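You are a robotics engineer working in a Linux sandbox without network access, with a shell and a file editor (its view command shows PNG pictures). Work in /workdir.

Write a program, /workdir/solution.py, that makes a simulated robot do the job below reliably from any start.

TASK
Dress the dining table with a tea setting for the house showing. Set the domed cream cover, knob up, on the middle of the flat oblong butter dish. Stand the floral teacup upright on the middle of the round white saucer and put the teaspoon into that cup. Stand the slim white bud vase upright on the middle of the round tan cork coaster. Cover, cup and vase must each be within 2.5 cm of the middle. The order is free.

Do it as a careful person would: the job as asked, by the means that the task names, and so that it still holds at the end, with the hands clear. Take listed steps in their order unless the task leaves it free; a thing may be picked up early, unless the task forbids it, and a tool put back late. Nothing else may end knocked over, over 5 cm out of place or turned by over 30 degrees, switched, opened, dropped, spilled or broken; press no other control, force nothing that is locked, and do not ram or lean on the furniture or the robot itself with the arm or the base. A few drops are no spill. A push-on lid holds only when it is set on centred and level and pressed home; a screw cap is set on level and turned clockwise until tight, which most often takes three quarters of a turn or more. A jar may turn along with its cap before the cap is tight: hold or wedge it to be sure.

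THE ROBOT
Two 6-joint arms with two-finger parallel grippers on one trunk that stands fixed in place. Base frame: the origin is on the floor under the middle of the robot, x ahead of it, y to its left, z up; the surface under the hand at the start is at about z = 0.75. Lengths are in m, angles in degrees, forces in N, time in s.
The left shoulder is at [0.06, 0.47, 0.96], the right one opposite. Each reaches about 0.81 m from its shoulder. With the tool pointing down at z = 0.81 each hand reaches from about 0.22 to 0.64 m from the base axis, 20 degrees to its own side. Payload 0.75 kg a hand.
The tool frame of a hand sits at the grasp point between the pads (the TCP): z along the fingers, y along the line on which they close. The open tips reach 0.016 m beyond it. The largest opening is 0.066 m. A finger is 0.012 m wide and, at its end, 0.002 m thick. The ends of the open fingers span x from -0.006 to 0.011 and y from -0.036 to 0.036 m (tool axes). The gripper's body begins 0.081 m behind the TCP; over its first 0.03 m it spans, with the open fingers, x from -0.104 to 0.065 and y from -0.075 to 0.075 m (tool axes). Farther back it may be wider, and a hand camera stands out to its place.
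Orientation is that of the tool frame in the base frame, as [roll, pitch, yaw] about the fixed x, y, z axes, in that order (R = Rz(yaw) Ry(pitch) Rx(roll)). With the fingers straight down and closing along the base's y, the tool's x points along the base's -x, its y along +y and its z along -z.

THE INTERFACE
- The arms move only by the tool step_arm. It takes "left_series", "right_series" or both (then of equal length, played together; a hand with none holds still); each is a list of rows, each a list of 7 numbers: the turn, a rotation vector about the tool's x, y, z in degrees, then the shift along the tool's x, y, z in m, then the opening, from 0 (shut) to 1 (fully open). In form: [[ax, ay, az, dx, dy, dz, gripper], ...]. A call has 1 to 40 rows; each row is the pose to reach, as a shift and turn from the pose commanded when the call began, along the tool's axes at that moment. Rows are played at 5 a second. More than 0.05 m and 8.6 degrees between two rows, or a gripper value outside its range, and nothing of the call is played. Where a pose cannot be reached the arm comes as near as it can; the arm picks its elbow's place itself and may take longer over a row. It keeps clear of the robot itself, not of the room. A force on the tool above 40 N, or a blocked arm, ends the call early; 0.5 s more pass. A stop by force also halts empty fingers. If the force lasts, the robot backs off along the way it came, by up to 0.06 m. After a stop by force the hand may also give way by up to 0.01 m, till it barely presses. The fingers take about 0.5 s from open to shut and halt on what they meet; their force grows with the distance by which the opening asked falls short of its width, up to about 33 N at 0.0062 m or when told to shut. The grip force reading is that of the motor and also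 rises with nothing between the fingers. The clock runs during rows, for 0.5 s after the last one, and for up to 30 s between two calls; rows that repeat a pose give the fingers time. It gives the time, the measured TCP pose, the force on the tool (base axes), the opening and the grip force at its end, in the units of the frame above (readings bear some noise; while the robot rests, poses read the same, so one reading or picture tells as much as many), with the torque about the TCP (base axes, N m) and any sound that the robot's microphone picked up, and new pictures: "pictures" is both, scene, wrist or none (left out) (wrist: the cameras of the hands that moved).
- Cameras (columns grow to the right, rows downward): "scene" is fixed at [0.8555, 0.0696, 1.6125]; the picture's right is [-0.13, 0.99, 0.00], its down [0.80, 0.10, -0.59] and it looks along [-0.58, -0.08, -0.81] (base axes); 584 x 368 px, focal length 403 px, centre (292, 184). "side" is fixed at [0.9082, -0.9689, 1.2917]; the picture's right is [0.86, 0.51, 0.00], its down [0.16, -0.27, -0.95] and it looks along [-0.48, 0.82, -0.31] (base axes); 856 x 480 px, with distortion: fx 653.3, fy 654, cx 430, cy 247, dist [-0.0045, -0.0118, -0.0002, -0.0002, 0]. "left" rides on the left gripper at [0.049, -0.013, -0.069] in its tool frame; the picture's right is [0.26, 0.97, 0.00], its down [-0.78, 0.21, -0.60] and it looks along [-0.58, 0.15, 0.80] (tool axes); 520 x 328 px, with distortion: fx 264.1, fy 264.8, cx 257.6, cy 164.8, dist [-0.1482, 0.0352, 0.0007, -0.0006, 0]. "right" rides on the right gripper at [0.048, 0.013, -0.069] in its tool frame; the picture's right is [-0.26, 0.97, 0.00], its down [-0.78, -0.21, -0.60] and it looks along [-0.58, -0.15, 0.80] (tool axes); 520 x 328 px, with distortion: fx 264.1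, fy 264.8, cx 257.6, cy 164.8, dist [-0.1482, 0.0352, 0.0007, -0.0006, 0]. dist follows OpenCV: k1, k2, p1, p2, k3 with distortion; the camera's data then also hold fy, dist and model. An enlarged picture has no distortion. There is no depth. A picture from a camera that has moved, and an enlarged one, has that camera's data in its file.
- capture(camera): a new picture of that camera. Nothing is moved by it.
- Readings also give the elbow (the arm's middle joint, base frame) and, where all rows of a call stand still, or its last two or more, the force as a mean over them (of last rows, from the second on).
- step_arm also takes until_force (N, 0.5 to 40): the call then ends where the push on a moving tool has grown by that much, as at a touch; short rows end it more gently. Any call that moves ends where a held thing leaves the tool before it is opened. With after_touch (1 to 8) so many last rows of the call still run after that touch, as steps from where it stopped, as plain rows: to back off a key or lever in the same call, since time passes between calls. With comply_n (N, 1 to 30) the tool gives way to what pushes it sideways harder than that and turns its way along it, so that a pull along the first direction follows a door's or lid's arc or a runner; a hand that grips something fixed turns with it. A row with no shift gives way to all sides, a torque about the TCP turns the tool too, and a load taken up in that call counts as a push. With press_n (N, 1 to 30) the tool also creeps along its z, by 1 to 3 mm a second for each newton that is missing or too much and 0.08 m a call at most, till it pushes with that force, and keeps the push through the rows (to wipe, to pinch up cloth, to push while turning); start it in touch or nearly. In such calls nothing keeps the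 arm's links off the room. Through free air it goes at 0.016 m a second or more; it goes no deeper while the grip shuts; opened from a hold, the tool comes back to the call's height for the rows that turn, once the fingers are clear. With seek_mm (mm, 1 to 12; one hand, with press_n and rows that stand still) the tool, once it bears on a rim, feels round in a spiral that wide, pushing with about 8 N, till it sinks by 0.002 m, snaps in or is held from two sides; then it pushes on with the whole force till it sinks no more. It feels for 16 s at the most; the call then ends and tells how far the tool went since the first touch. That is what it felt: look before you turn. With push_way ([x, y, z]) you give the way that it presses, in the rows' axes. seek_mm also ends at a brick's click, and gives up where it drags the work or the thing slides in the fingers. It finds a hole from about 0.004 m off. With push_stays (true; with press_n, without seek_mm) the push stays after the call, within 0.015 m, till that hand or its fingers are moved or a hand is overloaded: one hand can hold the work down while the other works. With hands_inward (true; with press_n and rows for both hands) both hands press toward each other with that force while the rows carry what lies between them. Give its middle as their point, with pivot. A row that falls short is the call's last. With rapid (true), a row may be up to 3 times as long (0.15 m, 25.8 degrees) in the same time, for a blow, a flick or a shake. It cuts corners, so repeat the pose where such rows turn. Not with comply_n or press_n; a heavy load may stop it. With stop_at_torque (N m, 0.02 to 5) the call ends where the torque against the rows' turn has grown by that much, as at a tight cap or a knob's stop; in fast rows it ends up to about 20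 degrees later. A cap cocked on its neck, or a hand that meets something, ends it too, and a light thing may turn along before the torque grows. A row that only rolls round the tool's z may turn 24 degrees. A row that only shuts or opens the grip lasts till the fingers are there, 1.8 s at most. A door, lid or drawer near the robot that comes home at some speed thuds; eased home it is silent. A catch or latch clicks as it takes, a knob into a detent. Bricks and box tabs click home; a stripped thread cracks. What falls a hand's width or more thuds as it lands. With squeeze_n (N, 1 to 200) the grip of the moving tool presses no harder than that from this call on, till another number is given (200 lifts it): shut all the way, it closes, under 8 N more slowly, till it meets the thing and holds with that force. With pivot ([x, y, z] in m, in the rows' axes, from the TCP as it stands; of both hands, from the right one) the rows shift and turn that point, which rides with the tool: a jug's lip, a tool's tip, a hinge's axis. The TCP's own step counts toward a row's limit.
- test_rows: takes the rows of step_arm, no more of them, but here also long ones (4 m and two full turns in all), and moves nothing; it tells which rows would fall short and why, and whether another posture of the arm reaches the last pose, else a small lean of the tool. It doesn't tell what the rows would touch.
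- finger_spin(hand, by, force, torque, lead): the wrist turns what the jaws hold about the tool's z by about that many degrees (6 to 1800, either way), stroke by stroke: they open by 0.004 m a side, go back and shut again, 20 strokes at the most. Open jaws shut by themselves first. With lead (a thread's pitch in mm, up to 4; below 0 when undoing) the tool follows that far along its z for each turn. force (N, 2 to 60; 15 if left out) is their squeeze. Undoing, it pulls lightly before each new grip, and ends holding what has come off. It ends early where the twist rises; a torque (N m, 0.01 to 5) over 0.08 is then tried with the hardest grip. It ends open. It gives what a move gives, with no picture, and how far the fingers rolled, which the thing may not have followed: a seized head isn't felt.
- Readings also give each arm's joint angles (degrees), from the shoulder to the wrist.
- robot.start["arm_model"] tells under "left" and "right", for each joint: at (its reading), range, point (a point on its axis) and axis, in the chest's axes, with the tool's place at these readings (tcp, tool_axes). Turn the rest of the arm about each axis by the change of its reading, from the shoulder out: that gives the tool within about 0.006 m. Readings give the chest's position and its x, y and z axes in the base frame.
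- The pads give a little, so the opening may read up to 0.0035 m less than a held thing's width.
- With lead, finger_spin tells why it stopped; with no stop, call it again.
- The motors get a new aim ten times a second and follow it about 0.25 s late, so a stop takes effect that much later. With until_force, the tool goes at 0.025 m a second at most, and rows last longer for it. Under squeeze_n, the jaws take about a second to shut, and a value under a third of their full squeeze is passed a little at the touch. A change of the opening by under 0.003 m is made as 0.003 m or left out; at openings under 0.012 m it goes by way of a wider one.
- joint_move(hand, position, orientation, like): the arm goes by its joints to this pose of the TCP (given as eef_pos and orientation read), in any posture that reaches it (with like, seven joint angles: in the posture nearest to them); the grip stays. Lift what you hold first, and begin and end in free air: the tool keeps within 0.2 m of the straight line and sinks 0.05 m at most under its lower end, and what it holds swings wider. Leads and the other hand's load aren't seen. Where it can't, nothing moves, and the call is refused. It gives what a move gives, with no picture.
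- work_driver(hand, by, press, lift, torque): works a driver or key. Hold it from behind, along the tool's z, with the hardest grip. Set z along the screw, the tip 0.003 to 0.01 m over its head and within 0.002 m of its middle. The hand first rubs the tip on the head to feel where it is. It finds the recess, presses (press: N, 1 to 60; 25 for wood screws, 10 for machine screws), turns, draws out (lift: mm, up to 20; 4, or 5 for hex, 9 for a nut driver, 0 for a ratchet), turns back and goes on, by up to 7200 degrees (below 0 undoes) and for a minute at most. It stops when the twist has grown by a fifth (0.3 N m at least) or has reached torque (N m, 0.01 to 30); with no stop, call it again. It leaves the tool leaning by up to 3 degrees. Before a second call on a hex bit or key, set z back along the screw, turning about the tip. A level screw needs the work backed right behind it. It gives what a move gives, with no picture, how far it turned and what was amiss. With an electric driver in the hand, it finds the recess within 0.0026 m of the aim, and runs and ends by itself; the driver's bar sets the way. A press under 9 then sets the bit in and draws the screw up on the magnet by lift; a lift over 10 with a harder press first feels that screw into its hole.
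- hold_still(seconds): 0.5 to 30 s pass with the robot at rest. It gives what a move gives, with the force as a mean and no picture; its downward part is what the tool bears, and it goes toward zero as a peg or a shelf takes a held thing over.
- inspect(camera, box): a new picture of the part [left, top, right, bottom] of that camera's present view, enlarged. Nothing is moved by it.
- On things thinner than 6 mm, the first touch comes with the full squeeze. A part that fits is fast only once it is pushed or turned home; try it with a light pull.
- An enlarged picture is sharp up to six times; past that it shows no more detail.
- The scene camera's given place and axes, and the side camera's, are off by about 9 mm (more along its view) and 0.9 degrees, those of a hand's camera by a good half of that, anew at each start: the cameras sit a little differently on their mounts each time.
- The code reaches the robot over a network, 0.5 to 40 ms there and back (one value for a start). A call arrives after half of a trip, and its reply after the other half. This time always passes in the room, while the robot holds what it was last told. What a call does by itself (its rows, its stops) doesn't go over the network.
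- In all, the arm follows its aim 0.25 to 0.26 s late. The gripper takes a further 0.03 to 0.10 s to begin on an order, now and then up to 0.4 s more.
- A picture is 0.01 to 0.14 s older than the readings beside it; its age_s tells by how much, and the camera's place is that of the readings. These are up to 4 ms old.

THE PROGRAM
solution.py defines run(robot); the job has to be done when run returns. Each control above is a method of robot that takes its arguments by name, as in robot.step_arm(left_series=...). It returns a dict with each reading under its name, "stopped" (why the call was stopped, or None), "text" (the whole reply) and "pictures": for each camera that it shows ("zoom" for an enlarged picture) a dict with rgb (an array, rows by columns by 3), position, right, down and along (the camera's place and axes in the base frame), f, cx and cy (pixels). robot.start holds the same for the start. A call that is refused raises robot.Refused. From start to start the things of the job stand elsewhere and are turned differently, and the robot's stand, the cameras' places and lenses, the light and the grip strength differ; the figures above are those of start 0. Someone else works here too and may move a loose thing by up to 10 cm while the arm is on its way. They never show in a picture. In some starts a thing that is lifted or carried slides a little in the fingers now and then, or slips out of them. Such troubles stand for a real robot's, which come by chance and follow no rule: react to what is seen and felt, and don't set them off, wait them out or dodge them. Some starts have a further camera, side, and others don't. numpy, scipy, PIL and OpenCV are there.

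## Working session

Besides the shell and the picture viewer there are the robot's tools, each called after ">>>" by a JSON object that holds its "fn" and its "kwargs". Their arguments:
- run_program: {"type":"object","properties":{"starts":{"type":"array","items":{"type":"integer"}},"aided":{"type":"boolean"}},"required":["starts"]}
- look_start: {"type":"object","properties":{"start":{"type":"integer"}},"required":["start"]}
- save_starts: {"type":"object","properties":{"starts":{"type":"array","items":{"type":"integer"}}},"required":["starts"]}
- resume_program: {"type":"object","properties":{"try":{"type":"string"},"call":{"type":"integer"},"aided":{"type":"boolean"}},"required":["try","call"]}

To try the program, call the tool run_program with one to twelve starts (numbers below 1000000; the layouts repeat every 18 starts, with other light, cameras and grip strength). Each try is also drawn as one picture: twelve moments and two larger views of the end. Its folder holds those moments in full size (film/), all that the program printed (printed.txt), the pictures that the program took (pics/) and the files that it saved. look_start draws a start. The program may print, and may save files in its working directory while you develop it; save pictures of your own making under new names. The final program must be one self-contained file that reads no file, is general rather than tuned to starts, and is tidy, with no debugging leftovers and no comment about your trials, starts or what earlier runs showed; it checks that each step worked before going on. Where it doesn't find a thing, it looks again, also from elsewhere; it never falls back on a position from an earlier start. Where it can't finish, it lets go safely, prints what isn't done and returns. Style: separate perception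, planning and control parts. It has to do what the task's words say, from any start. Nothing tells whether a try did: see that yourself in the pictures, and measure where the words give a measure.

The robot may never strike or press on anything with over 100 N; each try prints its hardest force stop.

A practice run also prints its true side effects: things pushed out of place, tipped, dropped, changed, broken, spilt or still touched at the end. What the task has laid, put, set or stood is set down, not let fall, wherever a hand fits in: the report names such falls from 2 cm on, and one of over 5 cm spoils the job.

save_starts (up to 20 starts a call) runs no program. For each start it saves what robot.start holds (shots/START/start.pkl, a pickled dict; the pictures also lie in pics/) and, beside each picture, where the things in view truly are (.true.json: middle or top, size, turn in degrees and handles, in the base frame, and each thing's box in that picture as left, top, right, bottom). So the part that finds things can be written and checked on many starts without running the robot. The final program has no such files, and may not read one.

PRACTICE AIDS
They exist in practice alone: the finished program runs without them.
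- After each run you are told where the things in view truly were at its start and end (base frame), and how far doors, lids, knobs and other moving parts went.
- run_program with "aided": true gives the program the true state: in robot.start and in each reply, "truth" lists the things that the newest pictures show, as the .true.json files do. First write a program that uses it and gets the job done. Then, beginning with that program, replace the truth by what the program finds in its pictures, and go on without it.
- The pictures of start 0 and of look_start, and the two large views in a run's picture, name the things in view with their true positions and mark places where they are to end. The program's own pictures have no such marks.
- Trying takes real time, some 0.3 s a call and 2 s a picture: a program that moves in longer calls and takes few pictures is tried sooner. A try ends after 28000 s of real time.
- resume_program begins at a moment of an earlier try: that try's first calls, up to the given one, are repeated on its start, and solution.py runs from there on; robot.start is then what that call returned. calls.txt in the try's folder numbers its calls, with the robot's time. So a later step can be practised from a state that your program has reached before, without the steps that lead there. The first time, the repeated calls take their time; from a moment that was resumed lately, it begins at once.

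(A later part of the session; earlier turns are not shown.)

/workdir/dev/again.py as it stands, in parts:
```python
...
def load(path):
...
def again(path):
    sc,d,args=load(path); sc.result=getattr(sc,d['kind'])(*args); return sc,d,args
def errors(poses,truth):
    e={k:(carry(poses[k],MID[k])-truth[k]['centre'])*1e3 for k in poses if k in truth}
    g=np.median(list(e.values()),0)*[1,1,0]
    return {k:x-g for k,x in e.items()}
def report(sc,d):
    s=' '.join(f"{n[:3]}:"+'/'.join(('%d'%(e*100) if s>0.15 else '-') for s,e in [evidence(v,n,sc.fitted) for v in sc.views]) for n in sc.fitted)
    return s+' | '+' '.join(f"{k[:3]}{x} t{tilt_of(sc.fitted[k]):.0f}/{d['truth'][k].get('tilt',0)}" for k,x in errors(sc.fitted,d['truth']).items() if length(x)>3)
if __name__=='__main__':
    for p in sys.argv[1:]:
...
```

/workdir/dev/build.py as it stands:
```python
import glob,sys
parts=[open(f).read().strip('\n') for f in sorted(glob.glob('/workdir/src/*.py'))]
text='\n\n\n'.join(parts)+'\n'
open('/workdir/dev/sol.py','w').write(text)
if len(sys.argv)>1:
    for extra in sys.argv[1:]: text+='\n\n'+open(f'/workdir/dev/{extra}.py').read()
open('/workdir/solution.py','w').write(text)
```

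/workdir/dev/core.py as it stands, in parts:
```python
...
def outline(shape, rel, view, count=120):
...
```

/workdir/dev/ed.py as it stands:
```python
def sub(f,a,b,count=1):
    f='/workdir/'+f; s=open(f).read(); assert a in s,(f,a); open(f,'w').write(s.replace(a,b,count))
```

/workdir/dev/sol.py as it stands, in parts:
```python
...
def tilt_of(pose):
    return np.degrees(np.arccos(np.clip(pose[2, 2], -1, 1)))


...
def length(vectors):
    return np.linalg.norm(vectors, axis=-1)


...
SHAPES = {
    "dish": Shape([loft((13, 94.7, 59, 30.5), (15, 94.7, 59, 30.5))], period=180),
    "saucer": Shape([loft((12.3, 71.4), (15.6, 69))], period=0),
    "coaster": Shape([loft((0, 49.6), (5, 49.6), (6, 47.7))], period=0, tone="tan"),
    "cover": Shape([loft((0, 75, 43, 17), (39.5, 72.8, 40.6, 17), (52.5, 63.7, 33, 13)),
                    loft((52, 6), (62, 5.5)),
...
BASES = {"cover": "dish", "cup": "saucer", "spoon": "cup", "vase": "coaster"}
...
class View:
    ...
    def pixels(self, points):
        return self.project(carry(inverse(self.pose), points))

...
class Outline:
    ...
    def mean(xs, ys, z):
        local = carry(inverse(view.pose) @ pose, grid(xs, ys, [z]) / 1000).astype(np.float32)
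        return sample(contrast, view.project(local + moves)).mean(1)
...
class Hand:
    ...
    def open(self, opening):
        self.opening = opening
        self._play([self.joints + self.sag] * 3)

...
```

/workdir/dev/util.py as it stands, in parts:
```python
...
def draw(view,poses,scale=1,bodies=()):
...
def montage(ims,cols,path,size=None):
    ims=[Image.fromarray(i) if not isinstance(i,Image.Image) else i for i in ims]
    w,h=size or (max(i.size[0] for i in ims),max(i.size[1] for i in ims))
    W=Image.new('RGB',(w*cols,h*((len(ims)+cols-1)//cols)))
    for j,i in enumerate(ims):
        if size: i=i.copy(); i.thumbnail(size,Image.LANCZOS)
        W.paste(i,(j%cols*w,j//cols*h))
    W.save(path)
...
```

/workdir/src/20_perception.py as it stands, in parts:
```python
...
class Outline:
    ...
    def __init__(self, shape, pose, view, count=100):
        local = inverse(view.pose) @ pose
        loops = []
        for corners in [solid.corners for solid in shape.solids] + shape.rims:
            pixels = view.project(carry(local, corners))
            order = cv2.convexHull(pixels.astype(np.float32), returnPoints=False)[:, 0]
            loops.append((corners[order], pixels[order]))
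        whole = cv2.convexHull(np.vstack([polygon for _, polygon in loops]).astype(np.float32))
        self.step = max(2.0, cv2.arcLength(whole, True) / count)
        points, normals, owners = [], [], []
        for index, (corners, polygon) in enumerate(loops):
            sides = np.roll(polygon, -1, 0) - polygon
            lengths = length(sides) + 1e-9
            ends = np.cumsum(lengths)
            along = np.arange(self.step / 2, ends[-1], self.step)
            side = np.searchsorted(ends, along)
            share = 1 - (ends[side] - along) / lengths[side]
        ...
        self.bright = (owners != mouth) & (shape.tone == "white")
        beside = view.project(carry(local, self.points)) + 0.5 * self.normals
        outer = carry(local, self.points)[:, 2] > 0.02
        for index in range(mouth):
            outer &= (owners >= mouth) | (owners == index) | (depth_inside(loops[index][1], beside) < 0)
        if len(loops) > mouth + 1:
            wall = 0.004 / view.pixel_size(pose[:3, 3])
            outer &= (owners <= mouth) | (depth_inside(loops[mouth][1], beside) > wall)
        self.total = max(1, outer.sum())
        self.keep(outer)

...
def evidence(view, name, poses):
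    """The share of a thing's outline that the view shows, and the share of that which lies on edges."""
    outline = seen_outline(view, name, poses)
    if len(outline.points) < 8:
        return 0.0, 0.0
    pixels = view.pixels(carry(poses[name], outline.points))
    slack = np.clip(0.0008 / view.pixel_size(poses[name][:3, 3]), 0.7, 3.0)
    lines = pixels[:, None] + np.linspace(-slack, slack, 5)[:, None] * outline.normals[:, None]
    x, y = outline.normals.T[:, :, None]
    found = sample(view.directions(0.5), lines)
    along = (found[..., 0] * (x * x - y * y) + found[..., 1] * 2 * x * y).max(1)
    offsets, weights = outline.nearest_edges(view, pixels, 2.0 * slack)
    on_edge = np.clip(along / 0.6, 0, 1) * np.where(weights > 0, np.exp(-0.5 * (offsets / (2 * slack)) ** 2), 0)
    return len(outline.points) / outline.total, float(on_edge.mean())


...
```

View /tmp/m.png

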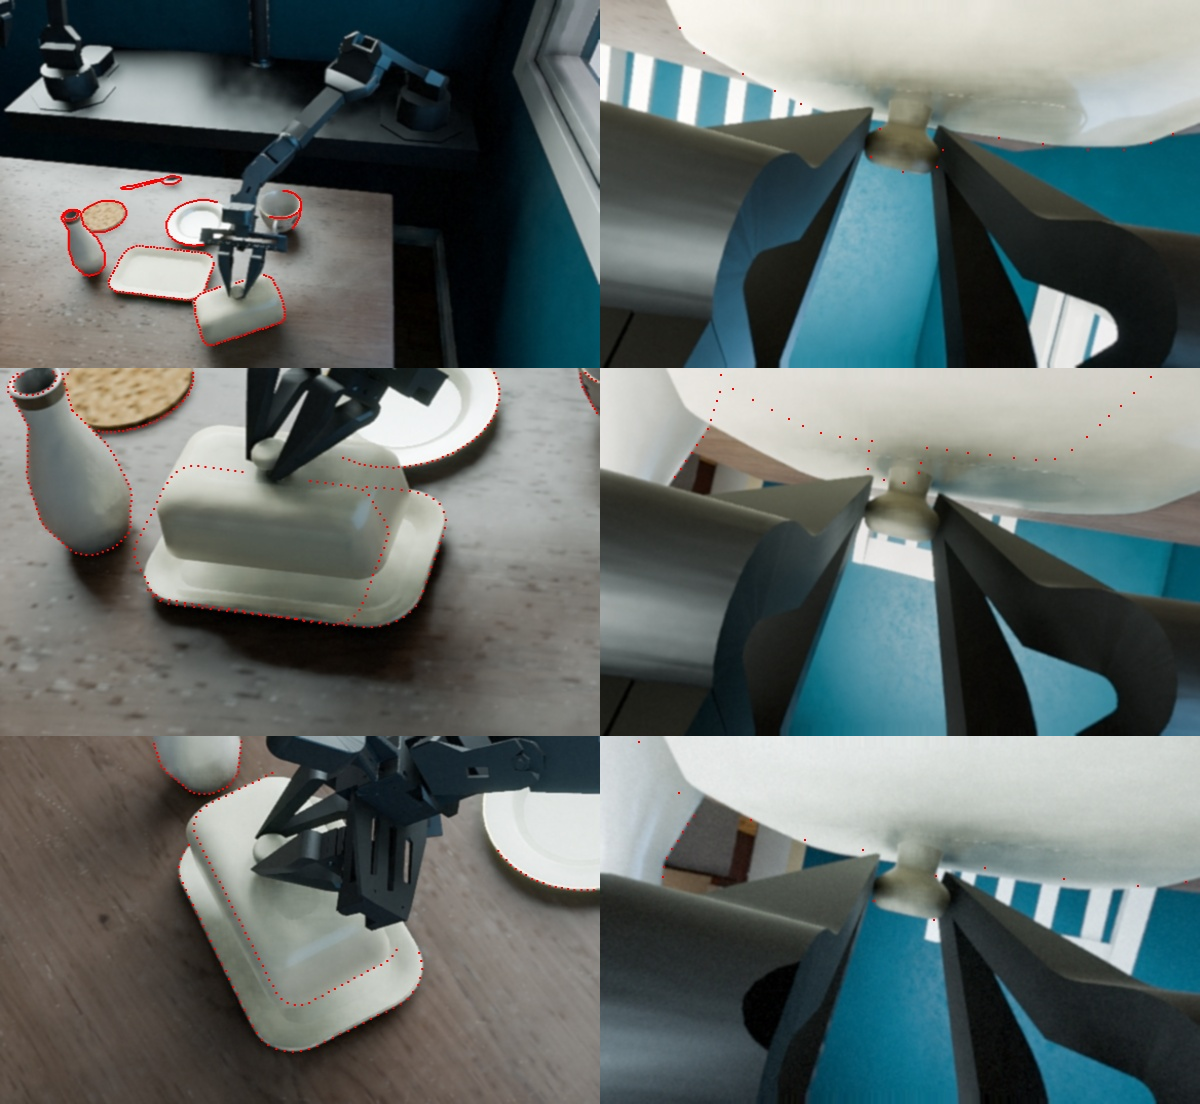

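```bash
cd /workdir && cat > dev/t_looks.py <<'EOF'
"""t_looks.py tag kind runs... : replay recorded looks; kind = held | free | survey"""
from again import *
from multiprocessing import Pool
def one(p):
    try:
        sc,d,args=load(p); kind='survey' if not args else 'held' if args[0].held else 'free'
        if kind!=KIND: return None
        t=time.process_time(); r=getattr(sc,d['kind'])(*args); e=errors(sc.fitted,d['truth']); n=args[1] if args else None
        tilt={k:tilt_of(sc.fitted[k])-d['truth'][k].get('tilt',0) for k in e}
        return dict(p=p[5:-4].replace('/state',':'),n=n,r=r,e=e,tilt=tilt,t=time.process_time()-t,missing=[k for k in SHAPES if k not in sc.fitted],rep=report(sc,d))
    except Exception as x:
        import traceback; return dict(p=p,n='ERR',rep=traceback.format_exc()[-300:])
if __name__=='__main__':
    tag,KIND=sys.argv[1:3]; files=sorted(f for r in sys.argv[3:] for f in glob.glob(f'runs/{r}*/state*.pkl'))
    with Pool(2) as pool: R=[r for r in pool.map(one,files,4) if r]
    pickle.dump(R,open(f'/tmp/looks_{KIND}_{tag}.pkl','wb'))
    for r in R:
        if r['n']=='ERR': print(r['p'],r['rep'])
    R=[r for r in R if r['n']!='ERR']
    for n in (BASES if KIND!='survey' else SHAPES):
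        S=[r for r in R if (r['n']==n or KIND=='survey') and n in r['e']]; E=np.array([length(r['e'][n]) for r in S]); T=np.abs([r['tilt'][n] for r in S])
        print(n,len(S),'err med/90/max',np.percentile(E,(50,90,100)),'>6:',(E>6).sum(),'tilt',np.percentile(T,(50,90,100)),'false',sum(r['r'] is False for r in S),f"cpu {np.mean([r['t'] for r in S]):.1f}",[f"{S[i]['p'][2:].replace('_start','/')}={E[i]:.0f}" for i in np.argsort(-E)[:6] if E[i]>6])
    if KIND=='survey': print('missing',[(r['p'],r['missing']) for r in R if r['missing']])
    else: print('false:',[r['p'][2:].replace('_start','/') for r in R if r['r'] is False])
EOF
export OMP_NUM_THREADS=1; time python3 dev/t_looks.py base held 014 017
```

```text
cover 77 err med/90/max [ 2.   7.3 59.1] >6: 9 tilt [ 0.6  1.9 14.9] false 0 cpu 0.6 ['7/45:21=59', '7/45:20=54', '7/45:19=47', '7/45:18=36', '7/35:05=12', '7/33:12=10']
cup 42 err med/90/max [1.6 3.2 6.3] >6: 1 tilt [0.5 1.1 1.8] false 0 cpu 0.7 ['4/30:14=6']
spoon 42 err med/90/max [ 2.7  8.6 17.8] >6: 5 tilt [ 2.   5.6 11.1] false 0 cpu 0.7 ['4/28:26=18', '7/47:26=15', '7/47:25=14', '7/43:37=9', '7/31:29=9']
vase 42 err med/90/max [2.1 3.  7.3] >6: 1 tilt [0.3 0.7 1.9] false 0 cpu 0.6 ['4/13:37=7']
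false: []
real	1m15.814s
user	2m23.416s
sys	0m2.642s
```

```bash
cd /workdir && export OMP_NUM_THREADS=1 && sed -i "s/r\['r'\] is False/not r['r']/g" dev/t_looks.py && cp -r src /tmp/src_v4 && (python3 dev/t_looks.py base free 014 017) && cat > /tmp/e6.py <<'EOF'
import sys; sys.path.insert(0,'/workdir/dev')
from ed import sub
sub('src/20_perception.py','self.step = max(2.0, cv2.arcLength(whole, True) / count)','self.step = np.clip(cv2.arcLength(whole, True) / count, 2.0, 1000 / count)')
sub('src/20_perception.py','self.total = max(1, outer.sum())','self.total = np.clip(outer.sum(), 1, 1.5 * count)')
sub('src/20_perception.py','return len(outline.points) / outline.total, float','return min(1.0, len(outline.points) / outline.total), float')
EOF
python3 /tmp/e6.py && python3 dev/build.py x_debug && python3 dev/t_looks.py v1 held 014 017
```

```text
cover 100 err med/90/max [ 1.2  4.5 10.4] >6: 3 tilt [0.  0.3 5.9] false 0 cpu 0.7 ['7/43:24=10', '4/31:20=7', '4/31:19=6']
cup 65 err med/90/max [ 1.3  3.1 11.2] >6: 1 tilt [0.  0.5 1.6] false 0 cpu 0.6 ['7/47:11=11']
spoon 63 err med/90/max [ 1.2  7.1 13.8] >6: 7 tilt [ 0. 13. 18.] false 0 cpu 1.0 ['7/31:26=14', '7/31:27=14', '7/31:28=12', '4/11:22=10', '4/11:21=9', '4/11:23=9']
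vase 56 err med/90/max [0.9 2.7 4.4] >6: 0 tilt [0.  0.2 0.7] false 0 cpu 0.5 []
false: ['7/33:44']
cover 77 err med/90/max [ 2.   5.7 59.5] >6: 8 tilt [ 0.6  1.7 15.4] false 3 cpu 0.7 ['7/45:21=60', '7/45:20=54', '7/45:19=49', '7/43:23=11', '7/33:12=10', '7/43:22=9']
cup 42 err med/90/max [1.5 3.3 6.3] >6: 1 tilt [0.5 1.  1.8] false 0 cpu 0.7 ['4/30:14=6']
spoon 42 err med/90/max [ 2.6  4.8 15.5] >6: 3 tilt [1.4 4.7 6.8] false 0 cpu 0.7 ['7/47:26=15', '7/47:25=14', '7/31:29=9']
vase 42 err med/90/max [2.1 3.  7.3] >6: 1 tilt [0.3 0.7 1.9] false 0 cpu 0.6 ['4/13:37=7']
false: ['7/45:19', '7/45:20', '7/45:21']
```

```bash
cd /workdir && export OMP_NUM_THREADS=1 && cat > dev/show.py <<'EOF'
from again import *
ims=[]
for a in sys.argv[1:]:
    run,n=a.split(':'); r,s=run.split('/'); p=glob.glob(f'runs/*{r}_start{s}/state{n}.pkl')[-1]
    sc,d,args=again(p); print(a,sc.result,report(sc,d),d['truth'][args[1]].get('tilt') if args else '')
    for v in sc.views[:2]:
        im=draw(v,sc.fitted)
        if v.camera=='scene' and v.focal<500 and args and args[1] in sc.fitted:
            x,y=v.pixels(sc.fitted[args[1]][:3,3]); im=np.array(Image.fromarray(draw(v,sc.fitted,3)).crop((3*x-300,3*y-184,3*x+300,3*y+184)))
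        ims.append(im)
montage(ims,2,'/tmp/m.png',(600,368))
EOF
python3 dev/show.py 017/43:22 017/33:12 017/47:25 017/31:27
```

```text
017/43:22 True dis:93/- sau:99/- coa:-/- vas:91/- cup:-/- spo:-/- cov:75/87 | cov[-8.7  2.4  2.3] t1/0 0
017/33:12 True dis:98/- sau:98/- vas:93/- cup:-/- coa:82/- spo:82/- cov:94/93 | cov[-7.7 -0.6 -6.6] t0/1 1
017/47:25 True dis:-/- sau:93/- coa:-/- vas:-/- cov:-/- cup:86/- spo:-/87 | spo[10.5 -9.6  2.1] t41/45 45
017/31:27 True dis:97/- sau:96/97 coa:93/- vas:93/- spo:89/73 cov:75/- cup:82/86 | spo[ 6.6 12.   0.2] t0/18 cov[ 0.   2.9 -0.7] t2/0 18
```

View /tmp/m.png

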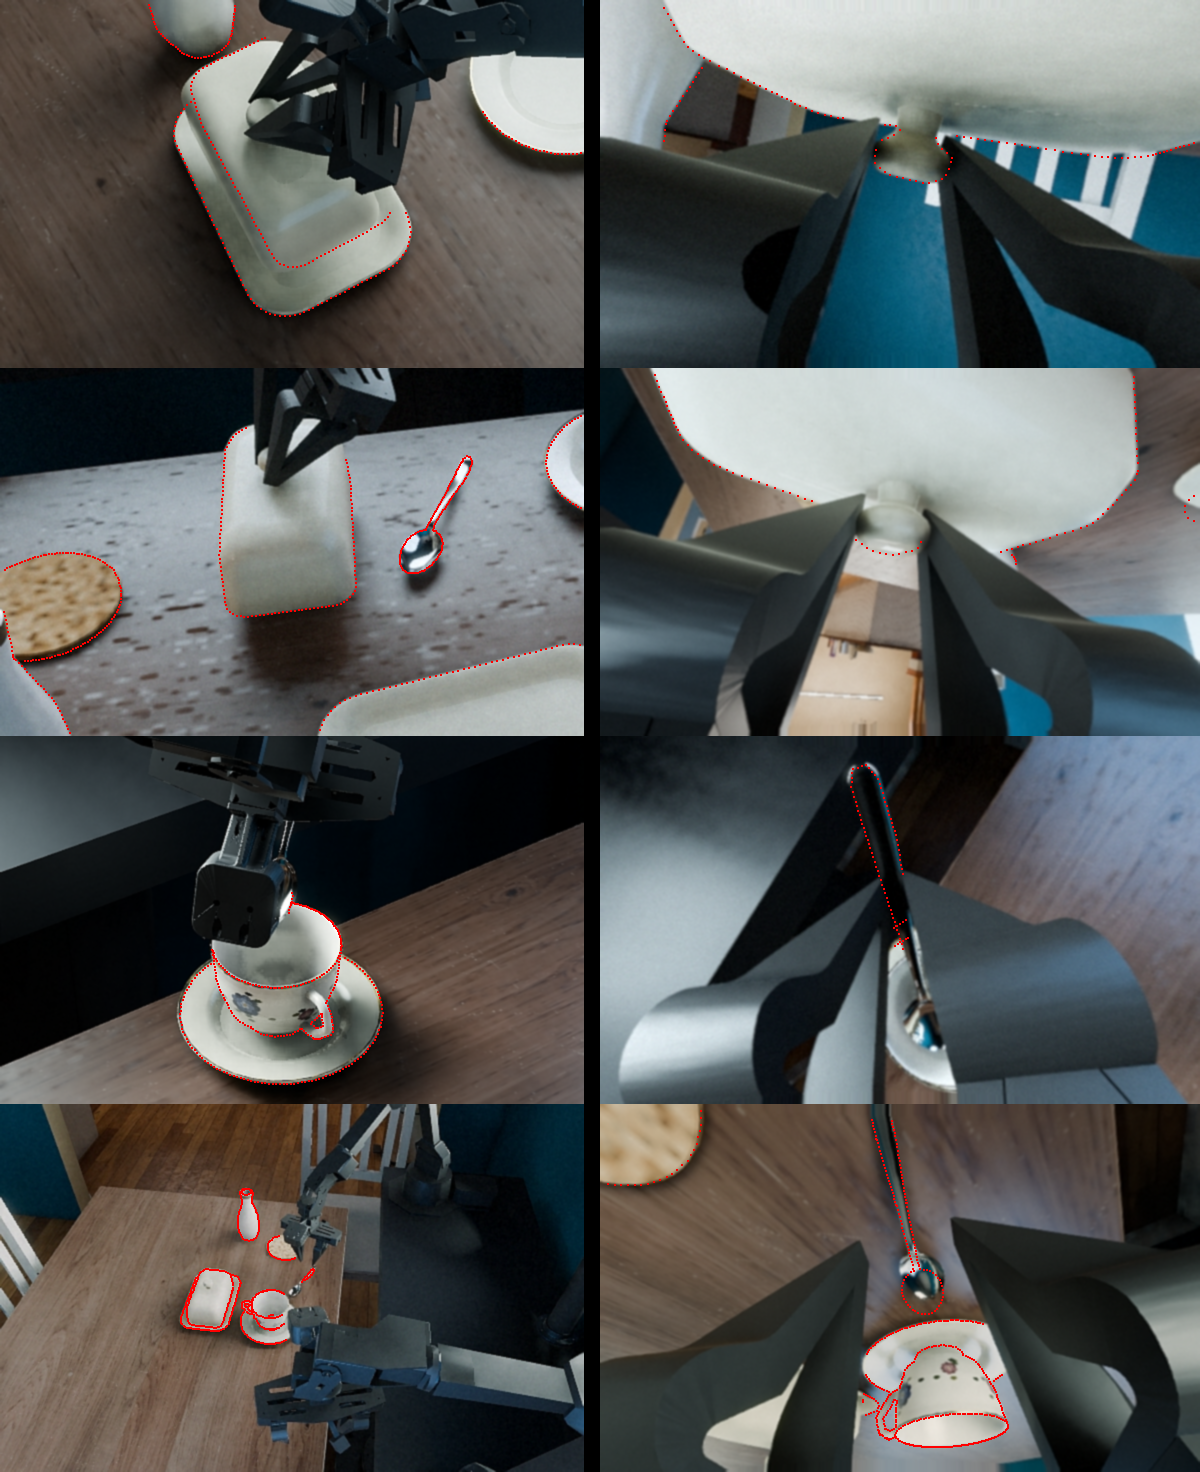

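```bash
cd /workdir && wc -l src/*.py && cat src/00_head.py src/10_shapes.py
```

```text
  110 src/00_head.py
  186 src/10_shapes.py
  394 src/20_perception.py
  371 src/25_scene.py
   56 src/30_kinematics.py
  388 src/35_planning.py
  151 src/40_control.py
  168 src/50_task.py
 1824 total
"""Lay a tea setting: cover on the butter dish, cup on the saucer, spoon in the cup, vase on the coaster.

Perception  fits the outlines of simple solid models to the edges in the pictures. The same fit
            gives the poses of the things, of the fixed cameras and of the hands, whose readings
            are some degrees off.
Planning    chooses hand, grasp and path from the arms' kinematics and the room that is free, with
            a stop on the table where no single hand reaches both ends.
Control     steers the soft arms by their readings, corrected by what the hand cameras see.
The task    looks before each step, checks it afterwards and repeats what did not work.
"""
import itertools

import cv2
import numpy as np
from scipy.spatial import ConvexHull
from scipy.spatial.transform import Rotation

TABLE_Z = 0.75
HANDS = ("left", "right")
UP = np.array([0.0, 0.0, 1.0])


# ======================================================================================
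# Geometry
# ======================================================================================

def frame(position=(0, 0, 0), rotation=None):
    pose = np.eye(4)
    pose[:3, 3] = position
    if rotation is not None:
        pose[:3, :3] = rotation
    return pose


def turn(axes, degrees):
    """Rotation matrix of turns about the fixed axes, in the order given."""
    return Rotation.from_euler(axes, degrees, degrees=True).as_matrix()


def standing(x, y, yaw=0.0, z=TABLE_Z):
    return frame((x, y, z), turn("z", yaw))


def inverse(pose):
    return frame(-pose[:3, :3].T @ pose[:3, 3], pose[:3, :3].T)


def carry(pose, points):
    return np.asarray(points) @ pose[:3, :3].T + pose[:3, 3]


def shifted(pose, shift):
    return frame(pose[:3, 3] + shift, pose[:3, :3])


def nudged(pose, twist):
    """The pose after a shift and a turn about its own origin, both in base axes."""
    return frame(pose[:3, 3] + twist[:3], cv2.Rodrigues(np.asarray(twist[3:], float))[0] @ pose[:3, :3])


def difference(pose, origin):
    """The twist for which nudged(origin, twist) is the pose."""
    rotvec = Rotation.from_matrix(pose[:3, :3] @ origin[:3, :3].T).as_rotvec()
    return np.concatenate([pose[:3, 3] - origin[:3, 3], rotvec])


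def line(start, end, extra_turns=0):
    """Poses along the straight way after start up to end; what is upright at both stays upright."""
    spin = np.radians(yaw_of(end @ inverse(start))) + 2 * np.pi * extra_turns
    rest = difference(nudged(end, [0, 0, 0, 0, 0, -spin]), start)
    count = int(max(length(rest[:3]) / 0.015, (length(rest[3:]) + abs(spin)) / 0.1)) + 1
    return [nudged(nudged(start, share * rest), [0, 0, 0, 0, 0, share * spin])
            for share in np.arange(1, count + 1) / count]


def yaw_of(pose):
    return np.degrees(np.arctan2(pose[1, 0], pose[0, 0]))


def tilt_of(pose):
    return np.degrees(np.arccos(np.clip(pose[2, 2], -1, 1)))


def wrapped(angle, period=360.0):
    return (angle + period / 2) % period - period / 2


def length(vectors):
    return np.linalg.norm(vectors, axis=-1)


def spread(shift, degrees):
    """Standard deviations of a twist; each part is one number or one for each axis."""
    return np.concatenate([np.ones(3) * shift, np.ones(3) * np.radians(degrees)])


def inset(points, corners):
    """How far the points lie inside the convex hull of the corners, seen from above."""
    sides = ConvexHull(corners[:, :2]).equations
    return -(points[..., :2] @ sides[:, :2].T + sides[:, 2]).max(-1)


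def grid(*ranges):
    return np.array(list(itertools.product(*ranges)), float)


def around(reach, step):
    """Evenly spaced numbers from -reach to reach, with zero among them."""
    count = int(round(reach / step))
    return np.arange(-count, count + 1) * step
# ======================================================================================
# Models of the things and of the robot (sizes in mm)
# ======================================================================================

class Solid:
    """The convex hull of some points."""

    def __init__(self, millimetres):
        hull = ConvexHull(np.asarray(millimetres, float) / 1000)
        self.corners = hull.points[hull.vertices]
        self.planes = np.unique(hull.equations.round(5), axis=0)
        self.centre = (self.corners.min(0) + self.corners.max(0)) / 2
        self.radius = length(self.corners - self.centre).max()
        self.edges = hull.points[hull.simplices[:, [0, 1, 1, 2, 2, 0]].reshape(-1, 2)]

    def gap(self, points, limit=0.05):
        """The least distance to the points, up to the limit; negative if one is inside."""
        near = points[length(points - self.centre) < self.radius + limit]
        if not len(near):
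            return limit
        return min(limit, (near @ self.planes[:, :3].T + self.planes[:, 3]).max(1).min())

    def hides(self, eye, points, margin):
        """For each point, whether the solid, grown by the margin, lies between it and the eye."""
        rays, hidden = points - eye, np.zeros(len(points), bool)
        near = length(np.cross(rays, self.centre - eye)) < (self.radius + margin) * length(rays)
        if near.any():
            outside = self.planes[:, :3] @ eye + self.planes[:, 3] - margin
            slope = rays[near] @ self.planes[:, :3].T
            crossing = -outside / np.where(abs(slope) < 1e-9, 1e-9, slope)
            enter = np.where(slope < 0, crossing, 0).max(1)
            hidden[near] = enter < np.where(slope < 0, 1, np.minimum(crossing, 1)).min(1)
        return hidden


class Vessel(Solid):
    """A round solid that is open at the top."""

    def hides(self, eye, points, margin):
        height, mouth = self.corners[:, 2].max(), length(self.corners[:, :2]).max()
        share = (eye[2] - height) / np.maximum(eye[2] - points[:, 2:], 1e-6)
        through = length((eye + share * (points - eye))[:, :2]) < mouth - 2 * margin
        return super().hides(eye, points, margin) & ~(through & (length(points[:, :2]) < mouth))


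def ring(z, half_x, half_y=None, corner=None):
    """A circle, or a rectangle with round corners, at height z."""
    half_y = half_x if half_y is None else half_y
    corner = half_y if corner is None else corner
    arcs = []
    for quarter, signs in enumerate([(1, 1), (-1, 1), (-1, -1), (1, -1)]):
        angles = np.radians(90 * quarter + np.linspace(0, 90, 9))
        middle = np.multiply(signs, (half_x - corner, half_y - corner))
        arcs.append(middle + corner * np.c_[np.cos(angles), np.sin(angles)])
    return np.c_[np.vstack(arcs), np.full(36, z)]


def loft(*rings, kind=Solid):
    return kind(np.vstack([ring(*sizes) for sizes in rings]))


def chain(sections):
    """The solids between each cross-section and the next."""
    return [Solid(np.vstack(pair)) for pair in zip(sections, sections[1:])]


def box(xs, ys, zs):
    return Solid(grid(xs, ys, zs))


class Shape:
    """Convex solids that make up a thing; its origin is the middle of its foot.

    rims:   rings that show as edges from above: the mouth, and a dark floor that is seen through it.
    period: the turn about z after which it looks the same; 0 if it is round.
    tone:   "white", "tan" or "dark or shiny".
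    weight: its centre of mass.
    """

    def __init__(self, solids, rims=(), period=360, tone="white", weight=(0, 0, 0)):
        self.solids, self.period, self.tone, self.weight = solids, period, tone, np.divide(weight, 1000)
        self.rims = [points / 1000 for points in rims]
        self.corners = np.vstack([solid.corners for solid in solids])
        self.height = self.corners[:, 2].max()
        self.radius = length(self.corners[:, :2]).max()
        self.inner = abs(self.corners[:, 1]).max()
        self.middle = (self.corners.min(0) + self.corners.max(0)) / 2 * (1, 1, 0)
        self.flat = self.height < 0.02
        edges = np.vstack([solid.edges for solid in solids])
        points = np.vstack([edges[:, 0] + t * (edges[:, 1] - edges[:, 0]) for t in np.linspace(0, 1, 20)])
        self.skin = points[np.unique(np.round(points / 0.007), axis=0, return_index=True)[1]]


def cup_shape():
    ball = grid(*[(-1, 0, 1)] * 3)
    ball *= 3.4 / np.maximum(length(ball), 1)[:, None]
    handle = [(42, 55), (57.6, 58.3), (65.3, 53.7), (68, 41.6), (53.4, 25), (36, 19.7)]
    body = [loft((0, 23.2), (7, 23.2)), loft((7, 23.2), (15, 34.6), (38.3, 42.2), (66, 44.3), kind=Vessel)]
    return Shape(body + chain([ball + (x, 0, z) for x, z in handle]), [ring(66, 44.3), ring(4, 19.5)],
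                 weight=(4, 0, 30))


def spoon_shape():
    """The bowl is at +x."""
    stem = [(-70, 1.8, 1.8), (-66, 3.7, 1.3), (-50, 4.2, 0.7), (-20, 2.6, 6.1), (18, 1.6, 12.5), (26, 2.4, 11.5)]
    sections = [grid([x], (-half, half), (z - 1.1, z + 1.1)) for x, half, z in stem]
    cos, sin = np.cos(np.radians(np.arange(0, 360, 15))), np.sin(np.radians(np.arange(0, 360, 15)))
    bowl = [np.c_[47 + 23 * size * cos, 13.9 * size * sin * (1 - 0.07 * cos), np.full(24, z)]
            for size, z in ((1, 9.5), (0.7, 3.8), (0.3, 0))]
    return Shape(chain(sections) + [Solid(np.vstack(bowl))], tone="dark or shiny", weight=(22, 0, 7))


SHAPES = {
    "dish": Shape([loft((13, 94.7, 59, 30.5), (15, 94.7, 59, 30.5))], period=180),
    "saucer": Shape([loft((12.3, 71.4), (15.6, 69))], period=0),
    "coaster": Shape([loft((0, 49.6), (5, 49.6), (6, 47.7))], period=0, tone="tan"),
    "cover": Shape([loft((0, 75, 43, 17), (39.5, 72.8, 40.6, 17), (52.5, 63.7, 33, 13)),
                    loft((52, 6), (62, 5.5)),
                    loft((62, 5.5), (66, 11.5), (72, 10.5), (74.5, 6))], period=180, weight=(0, 0, 32)),
    "vase": Shape([loft((0, 22.3), (30, 30), (70, 27), (115, 13.6)),
                   loft((115, 13.6), (149, 16.5), (150, 15.5))], [ring(150, 12.8)], period=0, weight=(0, 0, 58)),
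    "cup": cup_shape(),
    "spoon": spoon_shape(),
}

FLOORS = {"dish": 0.006, "saucer": 0.005, "coaster": 0.006}       # the heights at which they bear a thing
BRIMS = {"dish": 0.013, "saucer": 0.036, "coaster": 0.001}        # the widths of the slopes around these floors
BASES = {"cover": "dish", "cup": "saucer", "spoon": "cup", "vase": "coaster"}
SPOON_BOWL, SPOON_TIP = np.array([0.047, 0, 0.005]), np.array([0.070, 0, 0.009])

# The ways in which a thing can rest on the table, the proper one first.
RESTS = {name: [np.eye(4)] for name in SHAPES}
RESTS["vase"].append(frame((-0.06, 0, 0.032), turn("y", 94)))
RESTS["spoon"].append(frame((0, 0, 0.015), turn("xy", (180, 4.3))))

FULL_OPENING = 0.066
PAD_X = 0.003            # the middle of the pads, along the tool's x
TIP_Z = 0.016            # the ends of the fingers, along the tool's z
FINGER_TIP = Shape(chain([grid((-1.9, 7.9), (0, 2.3), [16]), grid((-20, 18), (5, 23.8), [-34])]),
                   tone="dark or shiny")
FINGER = FINGER_TIP.solids + chain([grid((-20, 18), (5, 23.8), [-34]), grid((-31, 29), (5, 31), [-54]),
                                    grid((-22, 22), (0, 31), [-81])])
HAND_BODY = [box((-32, 32), (-75, 75), (-81, -114)),
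             box((-36, 30), (-27, 27), (-114, -215)),
             box((-112, -36), (-24, 24), (-98, -158))]
HAND_CAMERA = box((32, 66), (-27, 27), (-64, -100))
ARM_LINK = box((-20, 325), (-35, 35), (-35, 35))


def spoon_in_cup(azimuth, roll, leaning=False):
    """The spoon in the cup's frame: just over floor and rim as it is let go, or leaning on them."""
    slope, height = (49, 0.007) if leaning else (45, 0.011)
    rotation = turn("xyz", (roll, slope, azimuth))
    return frame(turn("z", azimuth) @ (0.017, 0, height) - rotation @ SPOON_TIP, rotation)


def finger_poses(opening):
    """The two fingers in the tool frame."""
    return [frame((0, side * opening / 2, 0), np.diag([1.0, side, 1.0])) for side in (1, -1)]


def fingers(tool, opening):
    """The fingers as bodies, which are pairs of a solid and its pose."""
    return [(solid, tool @ pose) for pose in finger_poses(opening) for solid in FINGER]


def gripper(tool, opening):
    return fingers(tool, opening) + [(solid, tool) for solid in HAND_BODY + [HAND_CAMERA]]


def bodies_of(name, pose):
    return [(solid, pose) for solid in SHAPES[name].solids]


def lowest(name, pose):
    return carry(pose, SHAPES[name].corners)[:, 2].min()


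def floor_under(points, poses, margin=0.0):
    """The height of the table, or of a flat thing on it that is grown by the margin, under each point."""
    heights = np.full(len(points), TABLE_Z)
    for name in FLOORS:
        if name in poses and length(points[:, :2] - poses[name][:2, 3]).min() < SHAPES[name].radius + margin:
            depth = inset(points, carry(poses[name], SHAPES[name].corners))
            heights += (depth > -margin) * np.interp(depth, (0, BRIMS[name]), (SHAPES[name].height, FLOORS[name]))
    return heights
```

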